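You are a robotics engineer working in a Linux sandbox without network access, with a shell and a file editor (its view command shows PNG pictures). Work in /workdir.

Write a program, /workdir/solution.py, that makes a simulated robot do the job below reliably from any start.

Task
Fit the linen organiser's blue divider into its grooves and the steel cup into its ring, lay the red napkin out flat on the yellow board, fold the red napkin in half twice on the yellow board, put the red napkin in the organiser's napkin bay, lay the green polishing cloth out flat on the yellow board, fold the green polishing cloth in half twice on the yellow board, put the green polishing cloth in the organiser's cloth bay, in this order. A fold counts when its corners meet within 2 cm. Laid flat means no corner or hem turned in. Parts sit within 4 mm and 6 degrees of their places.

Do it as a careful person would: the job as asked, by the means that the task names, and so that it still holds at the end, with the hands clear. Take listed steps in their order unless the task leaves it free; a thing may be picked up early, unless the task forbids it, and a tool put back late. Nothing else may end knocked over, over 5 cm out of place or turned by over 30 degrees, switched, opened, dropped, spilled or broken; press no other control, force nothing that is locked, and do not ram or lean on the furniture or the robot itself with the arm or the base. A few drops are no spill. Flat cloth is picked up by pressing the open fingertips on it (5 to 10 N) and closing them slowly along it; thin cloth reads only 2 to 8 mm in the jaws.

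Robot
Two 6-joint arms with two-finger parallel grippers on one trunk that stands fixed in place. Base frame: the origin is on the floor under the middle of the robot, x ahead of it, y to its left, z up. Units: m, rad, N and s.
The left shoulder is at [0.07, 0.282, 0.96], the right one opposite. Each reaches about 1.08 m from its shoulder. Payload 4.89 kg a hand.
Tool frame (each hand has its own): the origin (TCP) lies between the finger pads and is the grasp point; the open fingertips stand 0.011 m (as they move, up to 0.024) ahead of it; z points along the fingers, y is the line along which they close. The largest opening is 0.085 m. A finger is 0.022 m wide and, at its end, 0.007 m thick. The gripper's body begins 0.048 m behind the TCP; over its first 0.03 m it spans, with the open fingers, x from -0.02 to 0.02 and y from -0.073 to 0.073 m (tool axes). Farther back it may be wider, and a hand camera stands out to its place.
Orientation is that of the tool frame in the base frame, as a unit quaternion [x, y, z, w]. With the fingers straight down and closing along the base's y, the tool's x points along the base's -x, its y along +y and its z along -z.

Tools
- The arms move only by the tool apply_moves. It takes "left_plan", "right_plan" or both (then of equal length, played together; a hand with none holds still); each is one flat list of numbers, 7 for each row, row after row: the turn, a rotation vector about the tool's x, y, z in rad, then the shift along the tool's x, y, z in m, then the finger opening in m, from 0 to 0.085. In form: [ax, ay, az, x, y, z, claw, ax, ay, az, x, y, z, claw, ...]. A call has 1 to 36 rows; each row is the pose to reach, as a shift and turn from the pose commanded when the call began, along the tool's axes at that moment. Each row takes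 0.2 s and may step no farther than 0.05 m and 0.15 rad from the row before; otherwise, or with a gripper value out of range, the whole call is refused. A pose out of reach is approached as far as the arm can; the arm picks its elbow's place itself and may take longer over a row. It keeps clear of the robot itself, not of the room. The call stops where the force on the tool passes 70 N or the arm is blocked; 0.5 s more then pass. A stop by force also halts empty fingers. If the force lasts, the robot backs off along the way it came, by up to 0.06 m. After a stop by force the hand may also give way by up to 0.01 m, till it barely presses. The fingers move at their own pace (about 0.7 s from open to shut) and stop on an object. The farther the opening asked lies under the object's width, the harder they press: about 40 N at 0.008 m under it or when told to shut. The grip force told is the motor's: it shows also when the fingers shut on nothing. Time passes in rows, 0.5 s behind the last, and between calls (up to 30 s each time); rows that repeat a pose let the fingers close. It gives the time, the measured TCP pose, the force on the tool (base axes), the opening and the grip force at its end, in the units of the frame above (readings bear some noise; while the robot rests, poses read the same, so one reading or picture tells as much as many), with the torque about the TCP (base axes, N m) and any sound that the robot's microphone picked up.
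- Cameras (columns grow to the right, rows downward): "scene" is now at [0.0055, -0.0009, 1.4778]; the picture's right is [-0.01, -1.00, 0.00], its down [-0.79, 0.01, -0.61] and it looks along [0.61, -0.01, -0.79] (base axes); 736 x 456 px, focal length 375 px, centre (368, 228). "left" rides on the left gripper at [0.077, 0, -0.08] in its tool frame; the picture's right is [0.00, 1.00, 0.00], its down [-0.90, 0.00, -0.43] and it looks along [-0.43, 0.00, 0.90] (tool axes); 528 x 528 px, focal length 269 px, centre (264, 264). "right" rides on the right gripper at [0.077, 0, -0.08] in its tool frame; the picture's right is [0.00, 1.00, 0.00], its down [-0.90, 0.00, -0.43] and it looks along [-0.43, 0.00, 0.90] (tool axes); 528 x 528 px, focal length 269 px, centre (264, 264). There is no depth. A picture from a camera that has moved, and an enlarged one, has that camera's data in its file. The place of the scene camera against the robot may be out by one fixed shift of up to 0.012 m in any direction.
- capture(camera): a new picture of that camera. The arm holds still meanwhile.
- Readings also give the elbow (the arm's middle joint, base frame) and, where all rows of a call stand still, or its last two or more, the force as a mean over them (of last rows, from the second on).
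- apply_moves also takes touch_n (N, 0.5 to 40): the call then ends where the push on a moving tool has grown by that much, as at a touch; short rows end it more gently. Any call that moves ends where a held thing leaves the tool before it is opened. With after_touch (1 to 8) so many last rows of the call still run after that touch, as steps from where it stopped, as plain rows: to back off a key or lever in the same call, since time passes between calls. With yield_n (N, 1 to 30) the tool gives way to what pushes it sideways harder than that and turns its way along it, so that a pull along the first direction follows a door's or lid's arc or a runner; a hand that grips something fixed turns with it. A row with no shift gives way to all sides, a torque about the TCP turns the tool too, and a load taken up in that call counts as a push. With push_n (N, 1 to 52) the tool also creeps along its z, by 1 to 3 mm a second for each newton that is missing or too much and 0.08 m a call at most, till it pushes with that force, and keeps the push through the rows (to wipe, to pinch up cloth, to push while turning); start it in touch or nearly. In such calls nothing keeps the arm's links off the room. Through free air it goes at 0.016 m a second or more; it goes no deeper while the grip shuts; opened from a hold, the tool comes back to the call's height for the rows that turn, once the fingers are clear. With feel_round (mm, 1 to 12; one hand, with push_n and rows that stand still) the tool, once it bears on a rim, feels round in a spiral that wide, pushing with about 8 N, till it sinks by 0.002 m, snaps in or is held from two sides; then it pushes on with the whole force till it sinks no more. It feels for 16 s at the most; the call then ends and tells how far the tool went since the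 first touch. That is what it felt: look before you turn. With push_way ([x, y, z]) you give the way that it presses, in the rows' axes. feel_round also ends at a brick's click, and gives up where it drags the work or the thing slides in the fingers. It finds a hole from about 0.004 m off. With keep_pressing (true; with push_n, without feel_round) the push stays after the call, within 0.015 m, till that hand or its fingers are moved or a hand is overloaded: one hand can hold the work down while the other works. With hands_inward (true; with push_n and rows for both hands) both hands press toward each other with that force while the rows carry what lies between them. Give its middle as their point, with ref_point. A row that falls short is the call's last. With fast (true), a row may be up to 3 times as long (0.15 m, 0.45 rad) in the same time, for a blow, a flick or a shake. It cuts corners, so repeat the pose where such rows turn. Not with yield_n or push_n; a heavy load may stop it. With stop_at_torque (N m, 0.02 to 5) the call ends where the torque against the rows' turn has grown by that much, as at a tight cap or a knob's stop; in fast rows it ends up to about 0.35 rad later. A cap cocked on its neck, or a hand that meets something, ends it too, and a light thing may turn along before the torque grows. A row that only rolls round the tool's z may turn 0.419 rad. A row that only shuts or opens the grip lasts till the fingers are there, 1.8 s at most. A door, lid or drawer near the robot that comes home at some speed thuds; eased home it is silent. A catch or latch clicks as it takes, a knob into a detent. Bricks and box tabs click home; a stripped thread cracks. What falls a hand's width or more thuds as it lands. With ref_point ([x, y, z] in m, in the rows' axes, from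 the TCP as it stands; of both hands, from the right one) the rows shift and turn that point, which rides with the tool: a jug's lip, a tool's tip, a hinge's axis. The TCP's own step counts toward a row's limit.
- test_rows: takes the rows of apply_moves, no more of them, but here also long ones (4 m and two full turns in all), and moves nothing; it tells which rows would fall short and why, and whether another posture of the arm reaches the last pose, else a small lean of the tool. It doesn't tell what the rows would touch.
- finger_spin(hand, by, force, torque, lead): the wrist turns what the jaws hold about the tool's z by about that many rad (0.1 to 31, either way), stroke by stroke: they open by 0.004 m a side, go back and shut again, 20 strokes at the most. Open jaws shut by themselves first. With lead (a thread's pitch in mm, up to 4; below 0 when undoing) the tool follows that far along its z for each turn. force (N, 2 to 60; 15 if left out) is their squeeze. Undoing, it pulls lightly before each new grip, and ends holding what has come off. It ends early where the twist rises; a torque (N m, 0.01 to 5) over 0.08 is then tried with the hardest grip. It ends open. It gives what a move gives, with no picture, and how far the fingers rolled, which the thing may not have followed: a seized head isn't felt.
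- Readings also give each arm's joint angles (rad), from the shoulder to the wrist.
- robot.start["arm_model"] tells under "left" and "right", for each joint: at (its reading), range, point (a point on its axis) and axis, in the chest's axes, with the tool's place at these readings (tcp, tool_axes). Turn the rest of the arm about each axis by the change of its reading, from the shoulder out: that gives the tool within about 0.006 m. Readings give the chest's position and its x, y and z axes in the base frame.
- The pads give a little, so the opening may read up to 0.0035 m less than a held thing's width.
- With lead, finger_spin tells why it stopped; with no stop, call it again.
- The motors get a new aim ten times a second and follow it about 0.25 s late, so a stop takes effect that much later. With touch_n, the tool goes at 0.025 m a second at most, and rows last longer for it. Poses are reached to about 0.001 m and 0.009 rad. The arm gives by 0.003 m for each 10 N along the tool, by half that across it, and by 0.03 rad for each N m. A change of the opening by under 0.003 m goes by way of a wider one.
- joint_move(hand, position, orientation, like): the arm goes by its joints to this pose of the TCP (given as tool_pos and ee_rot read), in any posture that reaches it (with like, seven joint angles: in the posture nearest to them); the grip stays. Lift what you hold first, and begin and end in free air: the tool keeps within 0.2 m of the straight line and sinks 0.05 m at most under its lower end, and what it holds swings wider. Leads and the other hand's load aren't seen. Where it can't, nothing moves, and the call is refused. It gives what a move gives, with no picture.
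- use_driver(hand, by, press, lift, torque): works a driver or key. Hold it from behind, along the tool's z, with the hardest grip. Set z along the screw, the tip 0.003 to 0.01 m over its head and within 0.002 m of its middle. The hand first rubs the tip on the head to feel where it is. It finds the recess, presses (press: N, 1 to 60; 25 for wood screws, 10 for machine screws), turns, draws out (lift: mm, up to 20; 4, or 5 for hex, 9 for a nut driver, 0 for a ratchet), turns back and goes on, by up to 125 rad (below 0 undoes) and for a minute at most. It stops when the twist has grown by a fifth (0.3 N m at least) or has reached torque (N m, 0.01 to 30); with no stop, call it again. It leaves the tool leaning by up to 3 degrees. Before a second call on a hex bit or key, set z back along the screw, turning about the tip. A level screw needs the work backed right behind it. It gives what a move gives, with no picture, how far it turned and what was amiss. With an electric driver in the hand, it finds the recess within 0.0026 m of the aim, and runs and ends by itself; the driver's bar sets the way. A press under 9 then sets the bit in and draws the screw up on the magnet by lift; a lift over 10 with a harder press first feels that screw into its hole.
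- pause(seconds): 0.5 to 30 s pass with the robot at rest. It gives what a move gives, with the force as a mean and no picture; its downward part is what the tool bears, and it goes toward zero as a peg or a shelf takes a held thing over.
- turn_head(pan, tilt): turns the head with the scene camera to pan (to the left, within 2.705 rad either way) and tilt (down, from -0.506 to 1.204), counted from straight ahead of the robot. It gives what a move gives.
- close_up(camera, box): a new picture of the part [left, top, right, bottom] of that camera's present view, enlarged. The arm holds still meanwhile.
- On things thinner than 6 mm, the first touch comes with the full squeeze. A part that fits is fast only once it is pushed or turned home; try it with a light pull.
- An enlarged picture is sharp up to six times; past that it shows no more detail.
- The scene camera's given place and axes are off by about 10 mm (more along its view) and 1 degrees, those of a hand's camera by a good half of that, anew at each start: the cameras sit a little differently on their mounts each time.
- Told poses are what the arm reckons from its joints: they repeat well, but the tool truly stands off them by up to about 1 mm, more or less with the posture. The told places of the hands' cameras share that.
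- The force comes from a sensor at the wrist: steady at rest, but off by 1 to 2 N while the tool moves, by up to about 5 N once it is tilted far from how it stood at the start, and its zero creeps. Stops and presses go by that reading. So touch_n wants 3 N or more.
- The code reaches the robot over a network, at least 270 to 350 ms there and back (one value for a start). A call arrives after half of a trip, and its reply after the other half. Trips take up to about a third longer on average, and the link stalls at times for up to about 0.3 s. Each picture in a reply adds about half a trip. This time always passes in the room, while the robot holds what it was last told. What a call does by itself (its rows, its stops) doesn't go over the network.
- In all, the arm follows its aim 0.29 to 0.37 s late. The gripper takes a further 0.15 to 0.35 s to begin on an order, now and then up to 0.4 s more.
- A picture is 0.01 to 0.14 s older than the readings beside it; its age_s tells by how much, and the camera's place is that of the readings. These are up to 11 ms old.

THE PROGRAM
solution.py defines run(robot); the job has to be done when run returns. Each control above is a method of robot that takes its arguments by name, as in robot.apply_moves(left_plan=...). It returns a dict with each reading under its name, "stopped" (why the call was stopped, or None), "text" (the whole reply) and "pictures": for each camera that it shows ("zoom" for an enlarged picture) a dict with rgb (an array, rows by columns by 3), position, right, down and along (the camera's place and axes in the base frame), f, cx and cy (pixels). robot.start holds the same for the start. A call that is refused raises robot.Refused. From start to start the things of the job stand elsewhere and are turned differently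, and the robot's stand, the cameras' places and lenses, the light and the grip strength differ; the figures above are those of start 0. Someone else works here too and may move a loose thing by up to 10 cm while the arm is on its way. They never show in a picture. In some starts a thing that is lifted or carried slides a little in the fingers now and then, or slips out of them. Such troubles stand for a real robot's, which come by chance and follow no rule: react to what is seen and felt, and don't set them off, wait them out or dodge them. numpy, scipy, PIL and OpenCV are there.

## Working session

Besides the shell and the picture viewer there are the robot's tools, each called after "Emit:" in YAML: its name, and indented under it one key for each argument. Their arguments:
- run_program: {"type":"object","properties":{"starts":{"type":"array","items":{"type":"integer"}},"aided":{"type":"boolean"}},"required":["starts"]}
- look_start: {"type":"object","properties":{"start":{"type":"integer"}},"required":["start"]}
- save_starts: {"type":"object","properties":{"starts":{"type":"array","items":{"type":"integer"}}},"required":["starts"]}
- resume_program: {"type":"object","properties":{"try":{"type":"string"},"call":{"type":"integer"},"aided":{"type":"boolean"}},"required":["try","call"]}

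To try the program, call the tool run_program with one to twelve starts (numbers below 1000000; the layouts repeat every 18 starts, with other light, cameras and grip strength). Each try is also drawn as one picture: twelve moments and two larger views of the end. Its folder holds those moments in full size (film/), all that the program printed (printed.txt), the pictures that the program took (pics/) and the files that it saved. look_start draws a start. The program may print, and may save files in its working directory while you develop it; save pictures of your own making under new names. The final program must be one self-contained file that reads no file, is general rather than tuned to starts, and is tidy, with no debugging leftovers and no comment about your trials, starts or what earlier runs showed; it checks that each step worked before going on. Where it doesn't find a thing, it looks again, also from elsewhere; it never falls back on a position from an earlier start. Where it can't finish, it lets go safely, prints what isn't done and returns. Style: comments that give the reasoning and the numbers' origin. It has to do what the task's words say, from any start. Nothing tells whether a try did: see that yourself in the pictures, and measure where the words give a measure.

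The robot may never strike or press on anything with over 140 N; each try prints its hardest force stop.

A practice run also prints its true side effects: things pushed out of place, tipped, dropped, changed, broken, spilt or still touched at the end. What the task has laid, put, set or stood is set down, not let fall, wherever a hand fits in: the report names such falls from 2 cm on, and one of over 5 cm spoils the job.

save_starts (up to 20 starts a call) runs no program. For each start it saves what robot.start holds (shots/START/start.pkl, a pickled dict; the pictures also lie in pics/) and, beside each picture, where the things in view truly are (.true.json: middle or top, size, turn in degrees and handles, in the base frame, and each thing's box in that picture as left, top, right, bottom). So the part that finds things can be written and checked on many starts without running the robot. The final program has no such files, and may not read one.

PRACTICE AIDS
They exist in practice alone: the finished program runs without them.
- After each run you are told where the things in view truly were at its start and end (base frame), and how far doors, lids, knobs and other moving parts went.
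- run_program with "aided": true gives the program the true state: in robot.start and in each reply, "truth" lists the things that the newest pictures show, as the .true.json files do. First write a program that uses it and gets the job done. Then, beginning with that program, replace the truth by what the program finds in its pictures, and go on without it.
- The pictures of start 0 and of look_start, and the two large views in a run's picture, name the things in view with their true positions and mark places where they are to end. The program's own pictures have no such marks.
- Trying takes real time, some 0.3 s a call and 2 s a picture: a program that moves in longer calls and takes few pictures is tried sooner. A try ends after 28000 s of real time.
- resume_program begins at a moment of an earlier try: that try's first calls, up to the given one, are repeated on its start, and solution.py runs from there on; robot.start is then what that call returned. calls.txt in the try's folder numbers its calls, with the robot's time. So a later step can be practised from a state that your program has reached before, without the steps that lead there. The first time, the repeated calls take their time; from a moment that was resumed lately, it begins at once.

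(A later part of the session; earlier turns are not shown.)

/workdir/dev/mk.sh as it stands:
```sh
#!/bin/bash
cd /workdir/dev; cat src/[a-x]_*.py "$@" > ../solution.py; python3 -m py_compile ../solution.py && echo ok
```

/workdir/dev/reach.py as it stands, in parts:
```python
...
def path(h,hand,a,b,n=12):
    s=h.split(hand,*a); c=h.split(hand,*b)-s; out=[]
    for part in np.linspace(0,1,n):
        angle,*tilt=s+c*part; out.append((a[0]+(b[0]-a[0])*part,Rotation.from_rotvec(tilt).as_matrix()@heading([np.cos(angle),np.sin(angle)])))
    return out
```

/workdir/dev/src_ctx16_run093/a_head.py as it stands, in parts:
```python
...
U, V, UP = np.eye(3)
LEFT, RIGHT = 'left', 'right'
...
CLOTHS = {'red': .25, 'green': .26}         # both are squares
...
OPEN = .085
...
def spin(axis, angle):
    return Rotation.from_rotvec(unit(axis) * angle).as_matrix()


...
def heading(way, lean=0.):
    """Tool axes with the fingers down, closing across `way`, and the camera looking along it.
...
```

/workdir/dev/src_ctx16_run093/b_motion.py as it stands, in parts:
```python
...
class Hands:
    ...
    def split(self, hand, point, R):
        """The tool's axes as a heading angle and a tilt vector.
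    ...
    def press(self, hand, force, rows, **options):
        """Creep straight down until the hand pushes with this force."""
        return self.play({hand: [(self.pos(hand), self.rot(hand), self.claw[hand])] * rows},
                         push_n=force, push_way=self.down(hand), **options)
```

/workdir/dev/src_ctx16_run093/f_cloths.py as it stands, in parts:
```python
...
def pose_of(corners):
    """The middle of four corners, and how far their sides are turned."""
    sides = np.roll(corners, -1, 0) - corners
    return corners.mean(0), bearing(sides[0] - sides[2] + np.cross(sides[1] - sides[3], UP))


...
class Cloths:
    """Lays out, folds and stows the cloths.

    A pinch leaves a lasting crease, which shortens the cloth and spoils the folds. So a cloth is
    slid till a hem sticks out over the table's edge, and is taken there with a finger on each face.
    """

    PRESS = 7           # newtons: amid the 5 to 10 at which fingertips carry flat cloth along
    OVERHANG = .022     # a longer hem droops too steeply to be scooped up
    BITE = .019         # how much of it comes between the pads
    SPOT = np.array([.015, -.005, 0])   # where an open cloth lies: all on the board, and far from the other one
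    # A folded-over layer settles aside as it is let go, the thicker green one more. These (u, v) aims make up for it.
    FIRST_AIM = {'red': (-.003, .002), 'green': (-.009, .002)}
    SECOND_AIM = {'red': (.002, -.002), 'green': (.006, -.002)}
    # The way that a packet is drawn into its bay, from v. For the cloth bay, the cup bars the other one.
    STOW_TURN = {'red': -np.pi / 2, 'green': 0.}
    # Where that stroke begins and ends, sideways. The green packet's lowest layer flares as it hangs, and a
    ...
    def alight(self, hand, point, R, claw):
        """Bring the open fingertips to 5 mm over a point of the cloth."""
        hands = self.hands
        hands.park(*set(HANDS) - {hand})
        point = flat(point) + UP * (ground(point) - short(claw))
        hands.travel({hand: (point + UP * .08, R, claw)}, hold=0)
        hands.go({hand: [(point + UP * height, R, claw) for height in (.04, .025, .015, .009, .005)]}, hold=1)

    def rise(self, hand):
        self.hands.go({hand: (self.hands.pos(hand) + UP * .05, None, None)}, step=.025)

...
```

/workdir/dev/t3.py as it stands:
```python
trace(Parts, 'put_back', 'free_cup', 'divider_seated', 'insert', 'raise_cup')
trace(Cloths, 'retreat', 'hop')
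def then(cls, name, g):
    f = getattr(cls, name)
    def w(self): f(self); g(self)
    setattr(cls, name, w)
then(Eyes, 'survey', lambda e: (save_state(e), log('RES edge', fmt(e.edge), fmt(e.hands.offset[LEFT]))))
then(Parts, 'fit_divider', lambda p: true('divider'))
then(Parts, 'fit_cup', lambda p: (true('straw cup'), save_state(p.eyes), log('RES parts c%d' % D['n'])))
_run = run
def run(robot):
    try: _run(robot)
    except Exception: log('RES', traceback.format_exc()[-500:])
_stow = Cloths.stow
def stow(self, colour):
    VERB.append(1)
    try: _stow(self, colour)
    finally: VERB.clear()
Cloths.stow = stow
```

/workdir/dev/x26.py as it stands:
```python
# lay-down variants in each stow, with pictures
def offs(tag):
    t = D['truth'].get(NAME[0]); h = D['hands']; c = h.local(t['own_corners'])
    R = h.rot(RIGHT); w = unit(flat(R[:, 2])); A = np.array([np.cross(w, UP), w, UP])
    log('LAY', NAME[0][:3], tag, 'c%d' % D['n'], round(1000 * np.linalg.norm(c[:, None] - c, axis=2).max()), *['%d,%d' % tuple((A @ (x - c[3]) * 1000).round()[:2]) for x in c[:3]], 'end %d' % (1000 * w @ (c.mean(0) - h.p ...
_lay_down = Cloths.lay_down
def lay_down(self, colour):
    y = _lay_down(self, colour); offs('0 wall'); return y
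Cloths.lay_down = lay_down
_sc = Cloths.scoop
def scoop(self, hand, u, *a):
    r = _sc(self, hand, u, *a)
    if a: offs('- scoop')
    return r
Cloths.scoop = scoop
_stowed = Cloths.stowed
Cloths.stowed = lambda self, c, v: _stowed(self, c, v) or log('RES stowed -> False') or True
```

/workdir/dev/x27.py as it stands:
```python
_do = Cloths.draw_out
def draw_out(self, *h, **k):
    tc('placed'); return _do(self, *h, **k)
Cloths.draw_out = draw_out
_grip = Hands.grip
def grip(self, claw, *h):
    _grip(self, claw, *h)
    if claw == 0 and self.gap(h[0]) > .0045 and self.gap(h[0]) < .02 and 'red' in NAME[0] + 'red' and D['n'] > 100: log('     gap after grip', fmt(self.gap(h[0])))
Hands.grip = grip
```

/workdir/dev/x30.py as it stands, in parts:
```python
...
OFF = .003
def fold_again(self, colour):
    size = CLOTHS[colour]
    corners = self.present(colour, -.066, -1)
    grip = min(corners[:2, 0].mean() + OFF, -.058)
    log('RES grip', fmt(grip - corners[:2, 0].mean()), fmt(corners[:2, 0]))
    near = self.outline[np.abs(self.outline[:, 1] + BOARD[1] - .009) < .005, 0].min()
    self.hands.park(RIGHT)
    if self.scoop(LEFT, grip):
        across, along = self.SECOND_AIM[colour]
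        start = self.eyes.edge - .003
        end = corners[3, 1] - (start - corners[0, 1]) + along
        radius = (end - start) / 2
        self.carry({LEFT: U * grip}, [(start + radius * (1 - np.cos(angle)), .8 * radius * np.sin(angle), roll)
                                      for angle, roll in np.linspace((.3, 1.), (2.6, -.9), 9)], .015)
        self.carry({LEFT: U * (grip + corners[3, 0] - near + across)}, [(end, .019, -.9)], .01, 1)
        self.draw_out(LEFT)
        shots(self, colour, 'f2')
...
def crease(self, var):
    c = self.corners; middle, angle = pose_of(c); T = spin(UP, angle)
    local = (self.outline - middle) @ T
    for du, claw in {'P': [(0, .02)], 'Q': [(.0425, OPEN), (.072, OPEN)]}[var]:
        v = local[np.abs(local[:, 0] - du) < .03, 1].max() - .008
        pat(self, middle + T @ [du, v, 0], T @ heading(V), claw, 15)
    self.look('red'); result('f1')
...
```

View /workdir/sheets/shots.png

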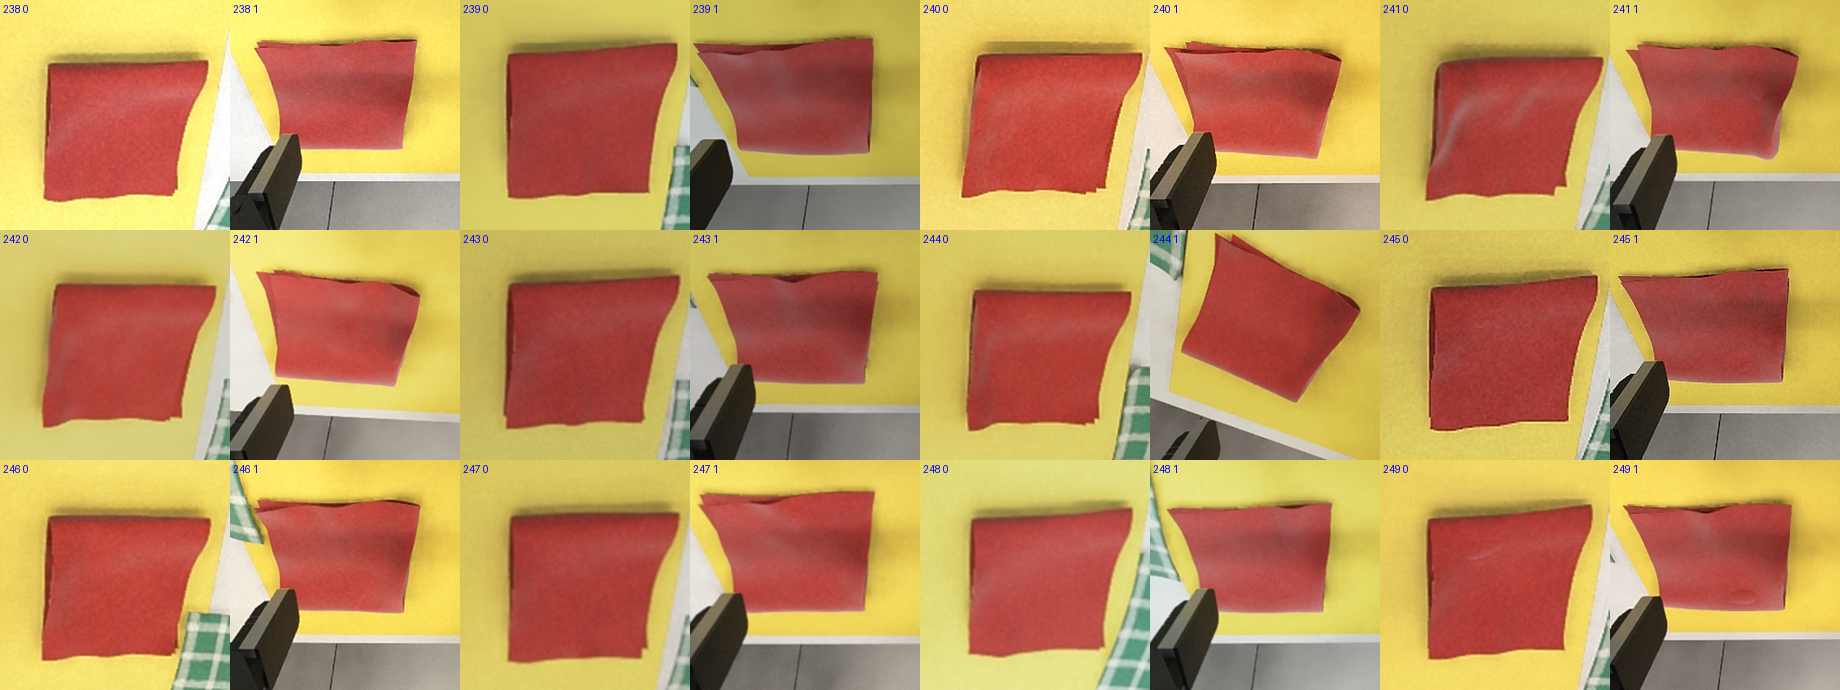

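```bash
cd /workdir; for d in runs/095_start*; do echo "${d: -3} $(grep '^RES' $d/log.txt | grep -E 'var|grip| f2 | f1 ' | sed 's/RES //; s/red //; s/ c[0-9]*//' | tail -4 | tr '\n' '|' | cut -c1-200)"; done; echo; for c in red gre; do for t in f2 bay; do echo "$c $t 091/092: $(grep -h "^RES $c $t" runs/091_start*/log.txt runs/092_start*/log.txt | awk '{print $5}' | sort -n | tr '\n' ' ')"; done; done; echo "green f2 top: $(grep -h "^RES gre f2" runs/091_start*/log.txt runs/092_start*/log.txt | awk '{print $NF}' | sort -n | tr '\n' ' ')"; echo "red f2 top: $(grep -h "^RES red f2" runs/091_start*/log.txt runs/092_start*/log.txt | awk '{print $NF}' | sort -n | tr '\n' ' ')"; grep -h ' pat ' runs/095_start239/log.txt runs/095_start240/log.txt; cat dev/sum.py | head -30
```

```text
238 var P|f1 5 2 -1,-4 1,2 top 14|grip 0.003 [-124.0,-0.8]|f2 9 -3,-1 1,4 0,1 2,-4 top 22|
239 var Q|f1 4 2 -3,-3 0,1 top 12|grip 0.003 [-123.7,-2.8]|f2 7 -3,2 2,2 0,-3 1,-1 top 19|
240 var P|f1 4 9 -4,-1 -1,8 top 15|grip 0.003 [-119.8,-3.0]|f2 19 -8,0 11,4 4,0 -6,-3 top 29|
241 var Q|f1 4 2 -3,-3 -1,1 top 15|grip 0.003 [-123.8,-1.9]|f2 15 -7,-3 5,3 5,4 -4,-5 top 34|
242 var P|f1 3 5 -1,-3 -1,5 top 14|grip 0.003 [-121.8,-2.0]|f2 15 -7,-1 8,3 5,0 -5,-2 top 23|
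243 var Q|f1 4 2 -3,-3 0,-1 top 12|grip 0.003 [-126.9,-4.9]|f2 7 -3,1 0,4 1,-1 1,-4 top 22|
244 var P|f1 4 8 0,-4 1,8 top 16|grip 0.003 [-123.9,-7.0]|f2 14 -6,-2 7,4 1,0 -1,-2 top 27|
245 var Q|f1 4 1 -2,-4 0,0 top 12|grip 0.003 [-125.7,-2.7]|f2 6 -2,2 0,2 0,-2 2,-2 top 22|
246 var P|f1 4 3 -3,-3 1,3 top 15|grip 0.003 [-124.9,-4.0]|f2 11 -4,-2 2,6 2,0 0,-4 top 24|
247 var Q|f1 6 7 -6,-1 1,-7 top 12|grip 0.003 [-124.7,-2.8]|f2 16 -5,-1 0,8 6,1 -1,-8 top 22|
248 var P|f1 5 2 -4,-3 -1,0 top 13|grip 0.003 [-124.7,-0.6]|f2 7 -4,1 2,4 1,-1 1,-3 top 23|
249 var Q|f1 5 1 -4,-1 -1,1 top 11|grip 0.003 [-125.8,-1.8]|f2 7 -3,2 1,2 1,-2 1,-2 top 23|

red f2 091/092: 5 6 8 8 8 9 9 9 9 9 9 10 10 10 11 11 12 12 12 13 13 14 16 
red bay 091/092: 9 10 10 11 11 11 11 11 12 12 12 12 12 12 13 13 14 14 15 15 16 16 16 
gre f2 091/092: 8 8 9 9 9 9 9 9 10 10 10 10 10 11 11 12 12 12 13 13 14 14 17 
gre bay 091/092: 7 8 8 9 9 9 10 10 10 10 10 11 11 11 13 14 16 16 17 17 23 26 33 
green f2 top: 24 24 24 24 25 25 25 25 25 25 26 26 27 27 29 30 34 34 36 37 39 44 45 
red f2 top: 24 24 26 26 28 28 30 31 32 33 33 33 34 35 35 35 35 36 36 38 40 40 43 
     pat [51.4,50.6,-12.5] [-0.9 -1.9 15.3]
     pat [81.0,52.1,-12.2] [-0.6 -1.4 15. ]
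     pat [-20.9,-49.2,3.0] [-1.8 -2.6 15.1]
     pat [-20.6,10.9,-0.8] [ 0.1  0.1 13.1]
     pat [8.6,53.6,1.9] [ 0.4 -2.  14. ]
     pat [-21.2,-46.7,2.9] [-1.6 -3.1 16.7]
     pat [-10.8,12.3,-1.1] [-1.  -1.  14.2]
# usage: sum.py run : one line of results a start, then the oddities
import sys,glob,re
for d in sorted(glob.glob(f'/workdir/runs/{int(sys.argv[1]):03d}_*')):
    s=int(d.split('start')[1]); out=[]; odd=[]
    for l in open(d+'/log.txt',errors='ignore'):
        w=l.split()
        if re.match(r'RES (red|gre) ',l):
            out.append((('| ' if w[2]=='flat' else '')+f'{w[2]}@{w[3][1:]} '+{'flat':w[4],'f1':' '.join(w[6:8])}.get(w[2],w[4])+f' t{w[-1]}'))
        elif l.startswith('RES parts'): out.append('parts@'+w[2][1:])
        elif 'arch' in w[2:3]: out.append('A')
        elif re.search('TEXT|PRINT|put_back|retreat|-> False|Error|Unfinished|stopped',l): odd.append(re.sub(' hand out of reach, approached as far as the arm can','',l.strip())[:110])
    print(s,f'L{s%18}',' '.join(out))
    for l in odd[:3]+odd[3:][-1:]: print('      ',l)
```

```bash
cd /workdir/dev
grep -l 'def fold_again' src/*; python3 - <<'E'
import glob
f = [f for f in glob.glob('src/*.py') if 'def fold_again' in open(f).read()][0]
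s = open(f).read()
old = '''    def fold_again(self, colour):
        """Carry one end of the strip over onto the other. If the strip hung, its two layers would splay."""
        size, quarters = CLOTHS[colour], -1
'''
new = '''    def crease(self):
        """Press the strip's fold flat on the half that is carried over next.

        Left round, that fold stands up as a roll when it is bent, and keeps the packet's corners apart.
        """
        middle, angle = pose_of(self.corners)
        turn = spin(UP, angle)
        outline = (self.outline - middle) @ turn
        for u in (OPEN / 2, .072):      # the open fingers press the middle, the end and two places between
            v = outline[np.abs(outline[:, 0] - u) < .03, 1].max() - .008
            self.alight(RIGHT, middle + turn @ [u, v, 0], turn @ heading(V), OPEN)
            self.hands.press(RIGHT, 2 * self.PRESS + 1, 6)
            self.rise(RIGHT)

    def fold_again(self, colour):
        """Carry one end of the strip over onto the other. If the strip hung, its two layers would splay."""
        size, quarters = CLOTHS[colour], -1
        self.crease()
'''
assert old in s
s = s.replace(old, new).replace('2 * self.PRESS + 1', 'self.CREASE')
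old = '''    OVERHANG = .022 '''
s = s.replace(old, '''    CREASE = 15         # newtons: twice as hard, to leave a lasting crease
''' + old)
open(f, 'w').write(s)
E
./mk.sh dbg.py hooks.py t3.py x26.py x27.py
```

```text
src/f_cloths.py
ok
```

Emit:
run_program:
  starts: [250,251,252,253,254,255,256,257,258,259,260,261]
  aided: true

```text
start 250: the program ran to its end; ended at 933 s after 371 calls; force stops 0; side effects: none; picture: runs/096_start250/film.png
truly, at the start (base frame, m): divider middle [0.761, 0.025, 0.773], turned -43.0 degrees; straw cup middle [0.657, 0.113, 0.775], turned 131.0 degrees; red napkin middle [0.361, 0.035, 0.739], its own corners [[0.179, 0.032, 0.733], [0.358, -0.141, 0.731], [0.534, 0.035, 0.741], [0.358, 0.208, 0.73]], 100% lying open; yellow board top [0.615, -0.116, 0.744], turned -45.0 degrees; organiser's napkin bay top [0.764, -0.335, 0.745], turned -45.0 degrees; green polishing cloth middle [0.511, 0.171, 0.741], its own corners [[0.32, 0.162, 0.739], [0.511, -0.013, 0.747], [0.692, 0.177, 0.741], [0.503, 0.351, 0.73]], 100% lying open; organiser's cloth bay top [0.887, -0.212, 0.745], turned -45.0 degrees; linen organiser middle [0.804, -0.253, 0.757], turned -45.0 degrees; divider rest middle [0.761, 0.025, 0.75], turned -43.0 degrees
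truly, at the end (base frame, m): divider middle [0.826, -0.275, 0.772], turned -45.0 degrees; straw cup middle [0.846, -0.089, 0.78], turned 118.0 degrees; red napkin middle [0.753, -0.331, 0.748], its own corners [[0.844, -0.334, 0.746], [0.838, -0.336, 0.747], [0.832, -0.33, 0.75], [0.831, -0.325, 0.746]], 29% lying open; yellow board top [0.615, -0.116, 0.744], turned -45.0 degrees; organiser's napkin bay top [0.764, -0.335, 0.745], turned -45.0 degrees; green polishing cloth middle [0.895, -0.222, 0.75], its own corners [[0.89, -0.132, 0.748], [0.897, -0.135, 0.749], [0.892, -0.138, 0.75], [0.893, -0.139, 0.746]], 28% lying open; organiser's cloth bay top [0.887, -0.212, 0.745], turned -45.0 degrees; linen organiser middle [0.804, -0.253, 0.757], turned -45.0 degrees

start 251: the program ran to its end; ended at 892 s after 350 calls; force stops 0; side effects: none; picture: runs/096_start251/film.png
truly, at the start (base frame, m): divider middle [0.798, 0.194, 0.773], turned -47.0 degrees; straw cup middle [0.711, 0.286, 0.775], turned 142.0 degrees; red napkin middle [0.392, 0.211, 0.739], its own corners [[0.22, 0.205, 0.712], [0.387, 0.042, 0.718], [0.565, 0.206, 0.741], [0.395, 0.385, 0.732]], 100% lying open; yellow board top [0.651, 0.061, 0.744], turned -45.0 degrees; organiser's napkin bay top [0.799, -0.158, 0.745], turned -45.0 degrees; green polishing cloth middle [0.551, 0.351, 0.741], its own corners [[0.361, 0.326, 0.742], [0.567, 0.167, 0.747], [0.73, 0.373, 0.741], [0.532, 0.524, 0.717]], 100% lying open; organiser's cloth bay top [0.922, -0.035, 0.745], turned -45.0 degrees; linen organiser middle [0.84, -0.076, 0.757], turned -45.0 degrees
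truly, at the end (base frame, m): divider middle [0.861, -0.097, 0.772], turned -45.0 degrees; straw cup middle [0.881, 0.088, 0.78], turned 147.0 degrees; red napkin middle [0.788, -0.152, 0.749], its own corners [[0.876, -0.158, 0.746], [0.874, -0.161, 0.747], [0.867, -0.155, 0.75], [0.866, -0.151, 0.746]], 29% lying open; yellow board top [0.651, 0.061, 0.744], turned -45.0 degrees; organiser's napkin bay top [0.799, -0.158, 0.745], turned -45.0 degrees; green polishing cloth middle [0.93, -0.04, 0.75], its own corners [[0.926, 0.052, 0.748], [0.932, 0.049, 0.749], [0.926, 0.045, 0.75], [0.928, 0.044, 0.746]], 27% lying open; organiser's cloth bay top [0.922, -0.035, 0.745], turned -45.0 degrees; linen organiser middle [0.84, -0.076, 0.757], turned -45.0 degrees

start 252: the program ran to its end; ended at 936 s after 370 calls; force stops 0; side effects: none; picture: runs/096_start252/film.png
truly, at the start (base frame, m): divider middle [0.856, 0.049, 0.773], turned -47.0 degrees; straw cup middle [0.77, 0.16, 0.775], turned 129.0 degrees; red napkin middle [0.476, 0.061, 0.739], its own corners [[0.304, 0.094, 0.717], [0.448, -0.091, 0.698], [0.644, 0.02, 0.747], [0.512, 0.231, 0.741]], 100% lying open; yellow board top [0.721, -0.081, 0.744], turned -45.0 degrees; organiser's napkin bay top [0.87, -0.3, 0.745], turned -45.0 degrees; green polishing cloth middle [0.612, 0.219, 0.739], its own corners [[0.43, 0.203, 0.715], [0.611, 0.035, 0.745], [0.792, 0.225, 0.741], [0.616, 0.388, 0.709]], 100% lying open; organiser's cloth bay top [0.993, -0.177, 0.745], turned -45.0 degrees; linen organiser middle [0.91, -0.217, 0.757], turned -45.0 degrees; divider rest middle [0.856, 0.049, 0.75], turned -47.0 degrees
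truly, at the end (base frame, m): divider middle [0.932, -0.238, 0.772], turned -45.0 degrees; straw cup middle [0.952, -0.053, 0.78], turned 117.0 degrees; red napkin middle [0.86, -0.291, 0.748], its own corners [[0.949, -0.288, 0.747], [0.944, -0.296, 0.748], [0.937, -0.291, 0.752], [0.938, -0.285, 0.746]], 27% lying open; yellow board top [0.721, -0.081, 0.744], turned -45.0 degrees; organiser's napkin bay top [0.87, -0.3, 0.745], turned -45.0 degrees; green polishing cloth middle [1.004, -0.18, 0.75], its own corners [[1.0, -0.088, 0.748], [1.006, -0.094, 0.749], [1.0, -0.097, 0.75], [1.001, -0.096, 0.746]], 29% lying open; organiser's cloth bay top [0.993, -0.177, 0.745], turned -45.0 degrees; linen organiser middle [0.91, -0.217, 0.757], turned -45.0 degrees

start 253: the program ran to its end; ended at 1006 s after 390 calls; force stops 0; side effects: none; picture: runs/096_start253/film.png
truly, at the start (base frame, m): divider middle [0.868, 0.121, 0.773], turned -44.0 degrees; straw cup middle [0.769, 0.215, 0.775], turned 140.0 degrees; red napkin middle [0.487, 0.099, 0.738], its own corners [[0.322, 0.108, 0.701], [0.502, -0.064, 0.709], [0.659, 0.104, 0.745], [0.476, 0.273, 0.741]], 96% lying open; yellow board top [0.721, -0.01, 0.744], turned -45.0 degrees; organiser's napkin bay top [0.87, -0.229, 0.745], turned -45.0 degrees; green polishing cloth middle [0.625, 0.293, 0.74], its own corners [[0.435, 0.277, 0.734], [0.632, 0.109, 0.747], [0.806, 0.306, 0.741], [0.618, 0.464, 0.711]], 100% lying open; organiser's cloth bay top [0.993, -0.106, 0.745], turned -45.0 degrees
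truly, at the end (base frame, m): divider middle [0.933, -0.167, 0.772], turned -45.0 degrees; straw cup middle [0.954, 0.018, 0.78], turned 17.0 degrees; red napkin middle [0.86, -0.224, 0.748], its own corners [[0.95, -0.226, 0.746], [0.943, -0.23, 0.747], [0.938, -0.222, 0.749], [0.939, -0.222, 0.746]], 29% lying open; yellow board top [0.721, -0.01, 0.744], turned -45.0 degrees; organiser's napkin bay top [0.871, -0.228, 0.745], turned -45.0 degrees; green polishing cloth middle [1.005, -0.112, 0.749], its own corners [[1.003, -0.021, 0.747], [1.01, -0.026, 0.748], [1.002, -0.028, 0.75], [1.007, -0.028, 0.746]], 29% lying open; organiser's cloth bay top [0.994, -0.106, 0.745], turned -45.0 degrees; linen organiser middle [0.911, -0.146, 0.757], turned -45.0 degrees

start 254: the program ran to its end; ended at 949 s after 364 calls; force stops 0; side effects: none; picture: runs/096_start254/film.png
truly, at the start (base frame, m): divider middle [0.832, 0.082, 0.773], turned -40.0 degrees; straw cup middle [0.745, 0.177, 0.775], turned 142.0 degrees; red napkin middle [0.439, 0.084, 0.739], its own corners [[0.259, 0.099, 0.727], [0.435, -0.075, 0.702], [0.61, 0.069, 0.748], [0.449, 0.258, 0.741]], 100% lying open; yellow board top [0.686, -0.045, 0.744], turned -45.0 degrees; organiser's napkin bay top [0.834, -0.264, 0.745], turned -45.0 degrees; green polishing cloth middle [0.578, 0.249, 0.739], its own corners [[0.409, 0.26, 0.698], [0.542, 0.069, 0.741], [0.756, 0.22, 0.741], [0.603, 0.429, 0.732]], 100% lying open; organiser's cloth bay top [0.957, -0.141, 0.745], turned -45.0 degrees; linen organiser middle [0.875, -0.182, 0.757], turned -45.0 degrees; divider rest middle [0.832, 0.082, 0.75], turned -40.0 degrees
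truly, at the end (base frame, m): divider middle [0.896, -0.204, 0.772], turned -45.0 degrees; straw cup middle [0.916, -0.018, 0.78], turned 132.0 degrees; red napkin middle [0.825, -0.261, 0.749], its own corners [[0.912, -0.265, 0.747], [0.91, -0.27, 0.748], [0.906, -0.261, 0.75], [0.904, -0.26, 0.746]], 28% lying open; yellow board top [0.686, -0.045, 0.744], turned -45.0 degrees; organiser's napkin bay top [0.834, -0.264, 0.745], turned -45.0 degrees; green polishing cloth middle [0.969, -0.148, 0.75], its own corners [[0.967, -0.057, 0.748], [0.972, -0.061, 0.749], [0.965, -0.063, 0.75], [0.968, -0.065, 0.746]], 28% lying open; organiser's cloth bay top [0.957, -0.141, 0.745], turned -45.0 degrees; linen organiser middle [0.875, -0.182, 0.757], turned -45.0 degrees

start 255: the program ran to its end; ended at 993 s after 373 calls; force stops 0; side effects: none; picture: runs/096_start255/film.png
truly, at the start (base frame, m): divider middle [0.796, 0.122, 0.773], turned -44.0 degrees; straw cup middle [0.684, 0.228, 0.775], turned 147.0 degrees; red napkin middle [0.421, 0.115, 0.74], its own corners [[0.251, 0.095, 0.709], [0.443, -0.061, 0.74], [0.592, 0.143, 0.746], [0.39, 0.287, 0.74]], 100% lying open; yellow board top [0.651, -0.01, 0.744], turned -45.0 degrees; organiser's napkin bay top [0.799, -0.229, 0.745], turned -45.0 degrees; green polishing cloth middle [0.553, 0.311, 0.738], its own corners [[0.377, 0.292, 0.707], [0.549, 0.128, 0.742], [0.733, 0.314, 0.741], [0.562, 0.476, 0.703]], 98% lying open; organiser's cloth bay top [0.922, -0.106, 0.745], turned -45.0 degrees; measure leaflet middle [0.885, 0.529, 0.873], turned 45.0 degrees; linen organiser middle [0.84, -0.147, 0.757], turned -45.0 degrees
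truly, at the end (base frame, m): divider middle [0.861, -0.168, 0.772], turned -45.0 degrees; straw cup middle [0.88, 0.017, 0.78], turned 152.0 degrees; red napkin middle [0.79, -0.224, 0.748], its own corners [[0.88, -0.227, 0.746], [0.874, -0.229, 0.747], [0.867, -0.224, 0.751], [0.869, -0.22, 0.746]], 29% lying open; yellow board top [0.651, -0.01, 0.744], turned -45.0 degrees; organiser's napkin bay top [0.799, -0.229, 0.745], turned -45.0 degrees; green polishing cloth middle [0.932, -0.113, 0.749], its own corners [[0.93, -0.021, 0.748], [0.936, -0.023, 0.75], [0.928, -0.028, 0.751], [0.932, -0.029, 0.746]], 29% lying open; organiser's cloth bay top [0.922, -0.106, 0.745], turned -45.0 degrees; linen organiser middle [0.84, -0.147, 0.757], turned -45.0 degrees

start 256: the program ran to its end; ended at 918 s after 356 calls; force stops 0; side effects: none; picture: runs/096_start256/film.png
truly, at the start (base frame, m): divider middle [0.794, 0.06, 0.773], turned -46.0 degrees; straw cup middle [0.697, 0.147, 0.775], turned 146.0 degrees; red napkin middle [0.44, 0.053, 0.741], its own corners [[0.257, 0.052, 0.741], [0.434, -0.124, 0.74], [0.614, 0.053, 0.745], [0.437, 0.228, 0.741]], 100% lying open; yellow board top [0.651, -0.081, 0.744], turned -45.0 degrees; organiser's napkin bay top [0.799, -0.3, 0.745], turned -45.0 degrees; green polishing cloth middle [0.549, 0.229, 0.739], its own corners [[0.387, 0.23, 0.69], [0.514, 0.048, 0.741], [0.727, 0.202, 0.741], [0.571, 0.402, 0.718]], 99% lying open; organiser's cloth bay top [0.922, -0.177, 0.745], turned -45.0 degrees; linen organiser middle [0.84, -0.217, 0.757], turned -45.0 degrees; measure leaflet middle [0.885, 0.459, 0.873], turned 45.0 degrees; divider rest middle [0.794, 0.06, 0.75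], turned -46.0 degrees
truly, at the end (base frame, m): divider middle [0.861, -0.239, 0.772], turned -45.0 degrees; straw cup middle [0.881, -0.053, 0.78], turned 128.0 degrees; red napkin middle [0.788, -0.293, 0.748], its own corners [[0.877, -0.295, 0.747], [0.873, -0.297, 0.748], [0.867, -0.29, 0.75], [0.868, -0.29, 0.746]], 27% lying open; yellow board top [0.651, -0.081, 0.744], turned -45.0 degrees; organiser's napkin bay top [0.799, -0.3, 0.745], turned -45.0 degrees; green polishing cloth middle [0.93, -0.183, 0.749], its own corners [[0.922, -0.091, 0.748], [0.933, -0.098, 0.749], [0.924, -0.101, 0.75], [0.925, -0.098, 0.746]], 28% lying open; organiser's cloth bay top [0.922, -0.177, 0.745], turned -45.0 degrees; linen organiser middle [0.84, -0.217, 0.757], turned -45.0 degrees

start 257: the program ran to its end; ended at 852 s after 330 calls; force stops 0; side effects: none; picture: runs/096_start257/film.png
truly, at the start (base frame, m): divider middle [0.833, -0.058, 0.773], turned -44.0 degrees; straw cup middle [0.792, 0.057, 0.775], turned -61.0 degrees; red napkin middle [0.436, -0.057, 0.739], its own corners [[0.256, -0.037, 0.73], [0.433, -0.208, 0.694], [0.607, -0.079, 0.748], [0.452, 0.116, 0.741]], 100% lying open; yellow board top [0.686, -0.187, 0.744], turned -45.0 degrees; organiser's napkin bay top [0.834, -0.406, 0.745], turned -45.0 degrees; green polishing cloth middle [0.574, 0.106, 0.74], its own corners [[0.385, 0.086, 0.733], [0.585, -0.077, 0.747], [0.754, 0.123, 0.741], [0.567, 0.275, 0.708]], 100% lying open; organiser's cloth bay top [0.957, -0.283, 0.745], turned -45.0 degrees; linen organiser middle [0.875, -0.324, 0.757], turned -45.0 degrees; divider rest middle [0.833, -0.058, 0.75], turned -44.0 degrees
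truly, at the end (base frame, m): divider middle [0.897, -0.344, 0.772], turned -45.0 degrees; straw cup middle [0.916, -0.16, 0.78], turned -78.0 degrees; red napkin middle [0.828, -0.401, 0.748], its own corners [[0.919, -0.404, 0.746], [0.912, -0.406, 0.747], [0.907, -0.4, 0.751], [0.908, -0.398, 0.746]], 28% lying open; yellow board top [0.686, -0.187, 0.744], turned -45.0 degrees; organiser's napkin bay top [0.834, -0.406, 0.745], turned -45.0 degrees; green polishing cloth middle [0.966, -0.287, 0.749], its own corners [[0.959, -0.194, 0.748], [0.969, -0.203, 0.749], [0.962, -0.206, 0.75], [0.961, -0.201, 0.746]], 27% lying open; organiser's cloth bay top [0.957, -0.283, 0.745], turned -45.0 degrees; linen organiser middle [0.875, -0.324, 0.757], turned -45.0 degrees

start 258: the program ran to its end; ended at 947 s after 367 calls; force stops 0; side effects: none; picture: runs/096_start258/film.png
truly, at the start (base frame, m): divider middle [0.799, 0.198, 0.773], turned -44.0 degrees; straw cup middle [0.707, 0.283, 0.775], turned 127.0 degrees; red napkin middle [0.408, 0.184, 0.739], its own corners [[0.239, 0.186, 0.706], [0.419, 0.014, 0.717], [0.58, 0.193, 0.748], [0.394, 0.358, 0.74]], 100% lying open; yellow board top [0.651, 0.061, 0.744], turned -45.0 degrees; organiser's napkin bay top [0.799, -0.158, 0.745], turned -45.0 degrees; green polishing cloth middle [0.553, 0.373, 0.739], its own corners [[0.373, 0.362, 0.711], [0.542, 0.189, 0.743], [0.733, 0.37, 0.741], [0.561, 0.546, 0.715]], 99% lying open; organiser's cloth bay top [0.922, -0.035, 0.745], turned -45.0 degrees; measure leaflet middle [0.885, 0.6, 0.873], turned 45.0 degrees; divider rest middle [0.799, 0.198, 0.75], turned -44.0 degrees; linen organiser middle [0.84, -0.076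, 0.757], turned -45.0 degrees; valve spring middle [0.933, 0.24, 0.763], turned 135.0 degrees; plunger middle [0.99, 0.297, 0.777], turned 135.0 degrees
truly, at the end (base frame, m): divider middle [0.862, -0.098, 0.772], turned -45.0 degrees; straw cup middle [0.881, 0.086, 0.78], turned 130.0 degrees; red napkin middle [0.793, -0.15, 0.751], its own corners [[0.881, -0.149, 0.746], [0.879, -0.156, 0.746], [0.871, -0.147, 0.753], [0.863, -0.147, 0.746]], 27% lying open; yellow board top [0.651, 0.061, 0.744], turned -45.0 degrees; organiser's napkin bay top [0.8, -0.159, 0.745], turned -45.0 degrees; green polishing cloth middle [0.931, -0.044, 0.749], its own corners [[0.929, 0.046, 0.748], [0.935, 0.042, 0.749], [0.927, 0.04, 0.75], [0.932, 0.04, 0.746]], 28% lying open; organiser's cloth bay top [0.923, -0.036, 0.745], turned -45.0 degrees; linen organiser middle [0.84, -0.077, 0.757], turned -45.0 degrees

start 259: the program ran to its end; ended at 908 s after 345 calls; force stops 0; side effects: none; picture: runs/096_start259/film.png
truly, at the start (base frame, m): divider middle [0.829, -0.052, 0.773], turned -42.0 degrees; straw cup middle [0.739, 0.035, 0.775], turned 137.0 degrees; red napkin middle [0.437, -0.04, 0.739], its own corners [[0.266, -0.015, 0.711], [0.409, -0.199, 0.705], [0.606, -0.074, 0.749], [0.467, 0.133, 0.741]], 100% lying open; yellow board top [0.686, -0.187, 0.744], turned -45.0 degrees; organiser's napkin bay top [0.834, -0.406, 0.745], turned -45.0 degrees; green polishing cloth middle [0.591, 0.119, 0.74], its own corners [[0.413, 0.13, 0.707], [0.561, -0.063, 0.742], [0.771, 0.095, 0.741], [0.61, 0.292, 0.717]], 100% lying open; organiser's cloth bay top [0.957, -0.283, 0.745], turned -45.0 degrees; divider rest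 middle [0.829, -0.052, 0.75], turned -42.0 degrees; measure leaflet middle [0.92, 0.353, 0.873], turned 45.0 degrees; valve spring middle [0.969, -0.007, 0.763], turned 135.0 degrees; plunger middle [1.025, 0.049, 0.777], turned 135.0 degrees
truly, at the end (base frame, m): divider middle [0.896, -0.346, 0.772], turned -45.0 degrees; straw cup middle [0.916, -0.161, 0.78], turned 127.0 degrees; red napkin middle [0.826, -0.402, 0.749], its own corners [[0.914, -0.401, 0.746], [0.91, -0.408, 0.747], [0.902, -0.405, 0.751], [0.905, -0.396, 0.746]], 28% lying open; yellow board top [0.686, -0.187, 0.744], turned -45.0 degrees; organiser's napkin bay top [0.834, -0.407, 0.745], turned -45.0 degrees; green polishing cloth middle [0.967, -0.29, 0.749], its own corners [[0.962, -0.198, 0.748], [0.968, -0.203, 0.749], [0.96, -0.206, 0.75], [0.964, -0.205, 0.746]], 28% lying open; organiser's cloth bay top [0.957, -0.283, 0.745], turned -45.0 degrees; linen organiser middle [0.875, -0.324, 0.757], turned -45.0 degrees

start 260: the program ran to its end; ended at 993 s after 385 calls; force stops 0; side effects: none; picture: runs/096_start260/film.png
truly, at the start (base frame, m): divider middle [0.911, 0.092, 0.773], turned -51.0 degrees; straw cup middle [0.788, 0.189, 0.775], turned 136.0 degrees; red napkin middle [0.517, 0.116, 0.74], its own corners [[0.341, 0.119, 0.717], [0.5, -0.06, 0.739], [0.69, 0.106, 0.741], [0.527, 0.288, 0.729]], 100% lying open; yellow board top [0.757, -0.045, 0.744], turned -45.0 degrees; organiser's napkin bay top [0.905, -0.264, 0.745], turned -45.0 degrees; green polishing cloth middle [0.656, 0.266, 0.739], its own corners [[0.473, 0.259, 0.716], [0.647, 0.082, 0.742], [0.837, 0.263, 0.741], [0.666, 0.436, 0.71]], 100% lying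 open; organiser's cloth bay top [1.028, -0.141, 0.745], turned -45.0 degrees; linen organiser middle [0.946, -0.182, 0.757], turned -45.0 degrees
truly, at the end (base frame, m): divider middle [0.967, -0.203, 0.772], turned -45.0 degrees; straw cup middle [0.987, -0.017, 0.78], turned 125.0 degrees; red napkin middle [0.893, -0.257, 0.749], its own corners [[0.981, -0.262, 0.746], [0.98, -0.264, 0.747], [0.973, -0.257, 0.749], [0.971, -0.254, 0.746]], 28% lying open; yellow board top [0.757, -0.045, 0.744], turned -45.0 degrees; organiser's napkin bay top [0.905, -0.264, 0.745], turned -45.0 degrees; green polishing cloth middle [1.032, -0.149, 0.749], its own corners [[1.033, -0.057, 0.748], [1.037, -0.058, 0.75], [1.028, -0.067, 0.754], [1.036, -0.067, 0.746]], 27% lying open; organiser's cloth bay top [1.028, -0.141, 0.745], turned -45.0 degrees; linen organiser middle [0.946, -0.182, 0.757], turned -45.0 degrees

start 261: the program ran to its end; ended at 913 s after 348 calls; force stops 0; side effects: none; picture: runs/096_start261/film.png
truly, at the start (base frame, m): divider middle [0.881, 0.128, 0.773], turned -49.0 degrees; straw cup middle [0.762, 0.244, 0.775], turned 134.0 degrees; red napkin middle [0.473, 0.136, 0.74], its own corners [[0.292, 0.144, 0.733], [0.462, -0.035, 0.721], [0.646, 0.126, 0.746], [0.481, 0.31, 0.736]], 100% lying open; yellow board top [0.721, -0.01, 0.744], turned -45.0 degrees; organiser's napkin bay top [0.87, -0.229, 0.745], turned -45.0 degrees; green polishing cloth middle [0.612, 0.293, 0.739], its own corners [[0.424, 0.276, 0.73], [0.62, 0.11, 0.745], [0.792, 0.307, 0.741], [0.611, 0.458, 0.703]], 99% lying open; organiser's cloth bay top [0.993, -0.106, 0.745], turned -45.0 degrees
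truly, at the end (base frame, m): divider middle [0.934, -0.168, 0.772], turned -45.0 degrees; straw cup middle [0.954, 0.017, 0.78], turned 134.0 degrees; red napkin middle [0.861, -0.226, 0.748], its own corners [[0.951, -0.228, 0.747], [0.946, -0.232, 0.748], [0.938, -0.227, 0.751], [0.941, -0.223, 0.746]], 28% lying open; yellow board top [0.721, -0.01, 0.744], turned -45.0 degrees; organiser's napkin bay top [0.871, -0.229, 0.745], turned -45.0 degrees; green polishing cloth middle [1.002, -0.116, 0.749], its own corners [[1.002, -0.024, 0.747], [1.008, -0.027, 0.748], [1.005, -0.033, 0.751], [1.006, -0.034, 0.746]], 28% lying open; organiser's cloth bay top [0.994, -0.106, 0.745], turned -45.0 degrees; linen organiser middle [0.912, -0.146, 0.757], turned -45.0 degrees
```

```bash
cd /workdir; python3 dev/sum.py 96 | cut -c1-260; for c in red gre; do for t in f2 bay; do echo "$c $t: $(grep -h "^RES $c $t" runs/096_start*/log.txt | awk '{print $5}' | sort -n | tr '\n' ' ')"; done; done; grep -h 'RES gre f2\|RES red f2' runs/096_start*/log.txt | sort | cut -c5-; 
cat > dev/f2s.py <<'E'
import glob, os, sys, re
from PIL import Image, ImageDraw
dirs = sorted(glob.glob(f'/workdir/runs/{sys.argv[1]}_start*'))
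W = 200; sheet = Image.new('RGB', (W * 8, W * 3))
for k, d in enumerate(dirs):
    fs = sorted(glob.glob(d + '/pics/*.png')); s = ''.join(os.path.basename(f).split('_')[1][0].upper() for f in fs)
    for j, i in enumerate([m.start() + 1 for m in re.finditer('RLR', s) if m.start() > 10][-2:]):
        im = Image.open(fs[i + 4]).convert('RGB').crop((245, 140, 405, 300)).resize((W, W), Image.LANCZOS)
        ImageDraw.Draw(im).text((3, 3), d[-3:], fill=(0, 0, 255)); sheet.paste(im, ((k % 4 * 2 + j) * W, k // 4 * W))
sheet.save('/workdir/sheets/f2.png')
E
python3 dev/f2s.py 096
```

```text
250 L16 parts@147 | flat@184 249 t4 f1@211 -1,-1 -4,2 t15 f2@238 8 t26 bay@262 16 t23 | flat@287 254 t7 f1@314 0,-1 -3,3 t17 f2@341 10 t25 bay@370 8 t25
       c48 TEXT stopped in row 1 (right hand): the held thing left the tool; the commanded pose is now the measured o
       c251 TEXT right: row 19 (row 19: the arm would meet the robot's body; short by 0.016 m and 0.0 rad)
       c253 TEXT right: row 9 (row 9: the arm would meet the robot's body; short by 0.008 m and 0.0 rad)
       c362 TEXT right: row 8 (row 8: the arm would meet the robot's body; short by 0.008 m and 0.0 rad)
251 L17 parts@125 | flat@158 248 t4 f1@185 0,-3 -1,1 t15 f2@212 7 t22 bay@236 13 t18 | flat@266 259 t4 f1@293 -1,-3 -3,-1 t16 f2@320 8 t25 bay@349 8 t24
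252 L0 parts@144 | flat@177 247 t6 f1@204 -1,-2 1,4 t16 f2@231 9 t24 bay@255 13 t20 | flat@286 255 t8 f1@313 -1,-2 -4,4 t16 f2@340 12 t26 bay@369 9 t25
253 L1 parts@145 | flat@171 248 t3 f1@198 2,-4 -1,3 t15 f2@225 7 t21 bay@249 13 t17 | flat@280 255 t9 f1@307 0,-4 -5,2 t15 f2@334 15 t28 bay@389 9 t21
       c78 TEXT stopped in row 19 (left hand): the held thing left the tool; the commanded pose is now the measured o
       937 c366 retreat green -> None
254 L2 parts@125 | flat@157 247 t3 f1@184 -2,2 -4,1 t16 f2@211 13 t26 bay@255 12 t19 | flat@280 256 t7 f1@307 0,-4 -2,4 t16 f2@334 9 t25 bay@363 8 t24
       590 c237 retreat red -> None
255 L3 parts@127 | flat@160 247 t6 f1@187 -1,-2 -3,1 t16 f2@214 10 t21 bay@238 14 t19 | flat@263 259 t2 f1@290 -1,-4 -2,-1 t15 f2@317 14 t26 bay@372 9 t20
       c294 TEXT stopped in row 2 (right hand): the held thing left the tool; the commanded pose is now the measured 
       921 c349 retreat green -> None
256 L4 parts@143 | flat@169 249 t3 f1@196 1,-6 0,0 t15 f2@223 7 t23 bay@247 12 t22 | flat@272 256 t6 f1@299 4,-7 -1,8 t17 f2@326 11 t24 bay@355 13 t23
       c47 TEXT stopped in row 1 (right hand): the held thing left the tool; the commanded pose is now the measured o
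257 L5 parts@104 | flat@137 248 t6 f1@164 -1,-3 -2,2 t15 f2@191 9 t25 bay@215 14 t21 | flat@246 255 t8 f1@273 1,-4 -3,4 t16 f2@300 11 t26 bay@329 13 t24
       c38 TEXT left: row 11 (row 11: joint 3 at its end (1 is at the shoulder); short by 0.008 m and 0.0 rad)
258 L6 parts@127 | flat@160 249 t8 f1@187 -1,-1 -4,1 t15 f2@214 13 t24 bay@258 18 t32 | flat@283 256 t7 f1@310 3,-6 -2,2 t17 f2@337 8 t22 bay@366 8 t19
       597 c240 retreat red -> None
259 L7 parts@125 | flat@158 246 t6 f1@185 -1,-1 -1,1 t16 f2@212 9 t25 bay@236 14 t22 | flat@261 255 t8 f1@288 -1,-4 -4,3 t16 f2@315 10 t26 bay@344 9 t24
       c38 TEXT left: row 12 (row 12: joint 3 at its end (1 is at the shoulder); short by 0.012 m and 0.0 rad)
       c86 TEXT left: row 3 (row 3: joint 3 at its end (1 is at the shoulder); short by 0.019 m and 0.0 rad)
260 L8 parts@123 | flat@160 248 t5 f1@187 -1,-3 -1,1 t15 f2@214 9 t24 bay@238 13 t20 | flat@275 247 t13 f1@302 -1,-10 -8,-9 t18 f2@329 16 t24 bay@384 13 t17
       924 c361 retreat green -> None
261 L9 parts@129 | flat@162 248 t6 f1@189 0,-3 -1,0 t15 f2@216 8 t22 bay@240 14 t22 | flat@264 256 t6 f1@291 -3,-3 -6,-6 t15 f2@318 10 t34 bay@347 11 t24
red f2: 7 7 7 8 8 9 9 9 9 10 13 13 
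red bay: 12 12 13 13 13 13 14 14 14 14 16 18 
gre f2: 8 8 9 10 10 10 11 11 12 14 15 16 
gre bay: 8 8 8 8 9 9 9 9 11 13 13 13 
gre f2 c300 11 -6,0 5,2 2,-1 -1,-2 top 26
gre f2 c315 10 -5,-1 4,3 2,1 0,-3 top 26
gre f2 c317 14 -4,-3 2,6 2,4 0,-7 top 26
gre f2 c318 10 -4,-1 0,2 5,2 -1,-4 top 34
gre f2 c320 8 -5,0 2,4 2,1 1,-4 top 25
gre f2 c326 11 -6,-1 4,3 0,-3 2,0 top 24
gre f2 c329 16 -3,-2 -6,4 1,1 8,-3 top 24
gre f2 c334 15 -7,-4 4,6 3,3 0,-5 top 28
gre f2 c334 9 -5,0 3,3 1,-1 1,-2 top 25
gre f2 c337 8 -4,-1 2,2 1,-1 2,-1 top 22
gre f2 c340 12 -6,0 5,4 4,0 -3,-4 top 26
gre f2 c341 10 -5,-1 4,4 3,1 -2,-4 top 25
red f2 c191 9 -4,3 2,1 1,-3 2,-1 top 25
red f2 c211 13 -2,-2 2,6 2,2 -2,-7 top 26
red f2 c212 7 -3,1 0,3 1,-1 2,-4 top 22
red f2 c212 9 -4,0 1,4 4,-1 -1,-3 top 25
red f2 c214 10 -4,4 1,1 2,-3 1,-1 top 21
red f2 c214 13 -3,-2 1,6 1,3 1,-7 top 24
red f2 c214 9 -3,1 -1,4 2,0 2,-4 top 24
red f2 c216 8 -4,2 0,2 2,-2 1,-2 top 22
red f2 c223 7 -3,2 0,2 0,-4 4,0 top 23
red f2 c225 7 -4,2 1,1 0,-3 3,0 top 21
red f2 c231 9 -4,2 1,4 2,-3 1,-3 top 24
red f2 c238 8 -3,3 1,2 1,-3 1,-2 top 26
```

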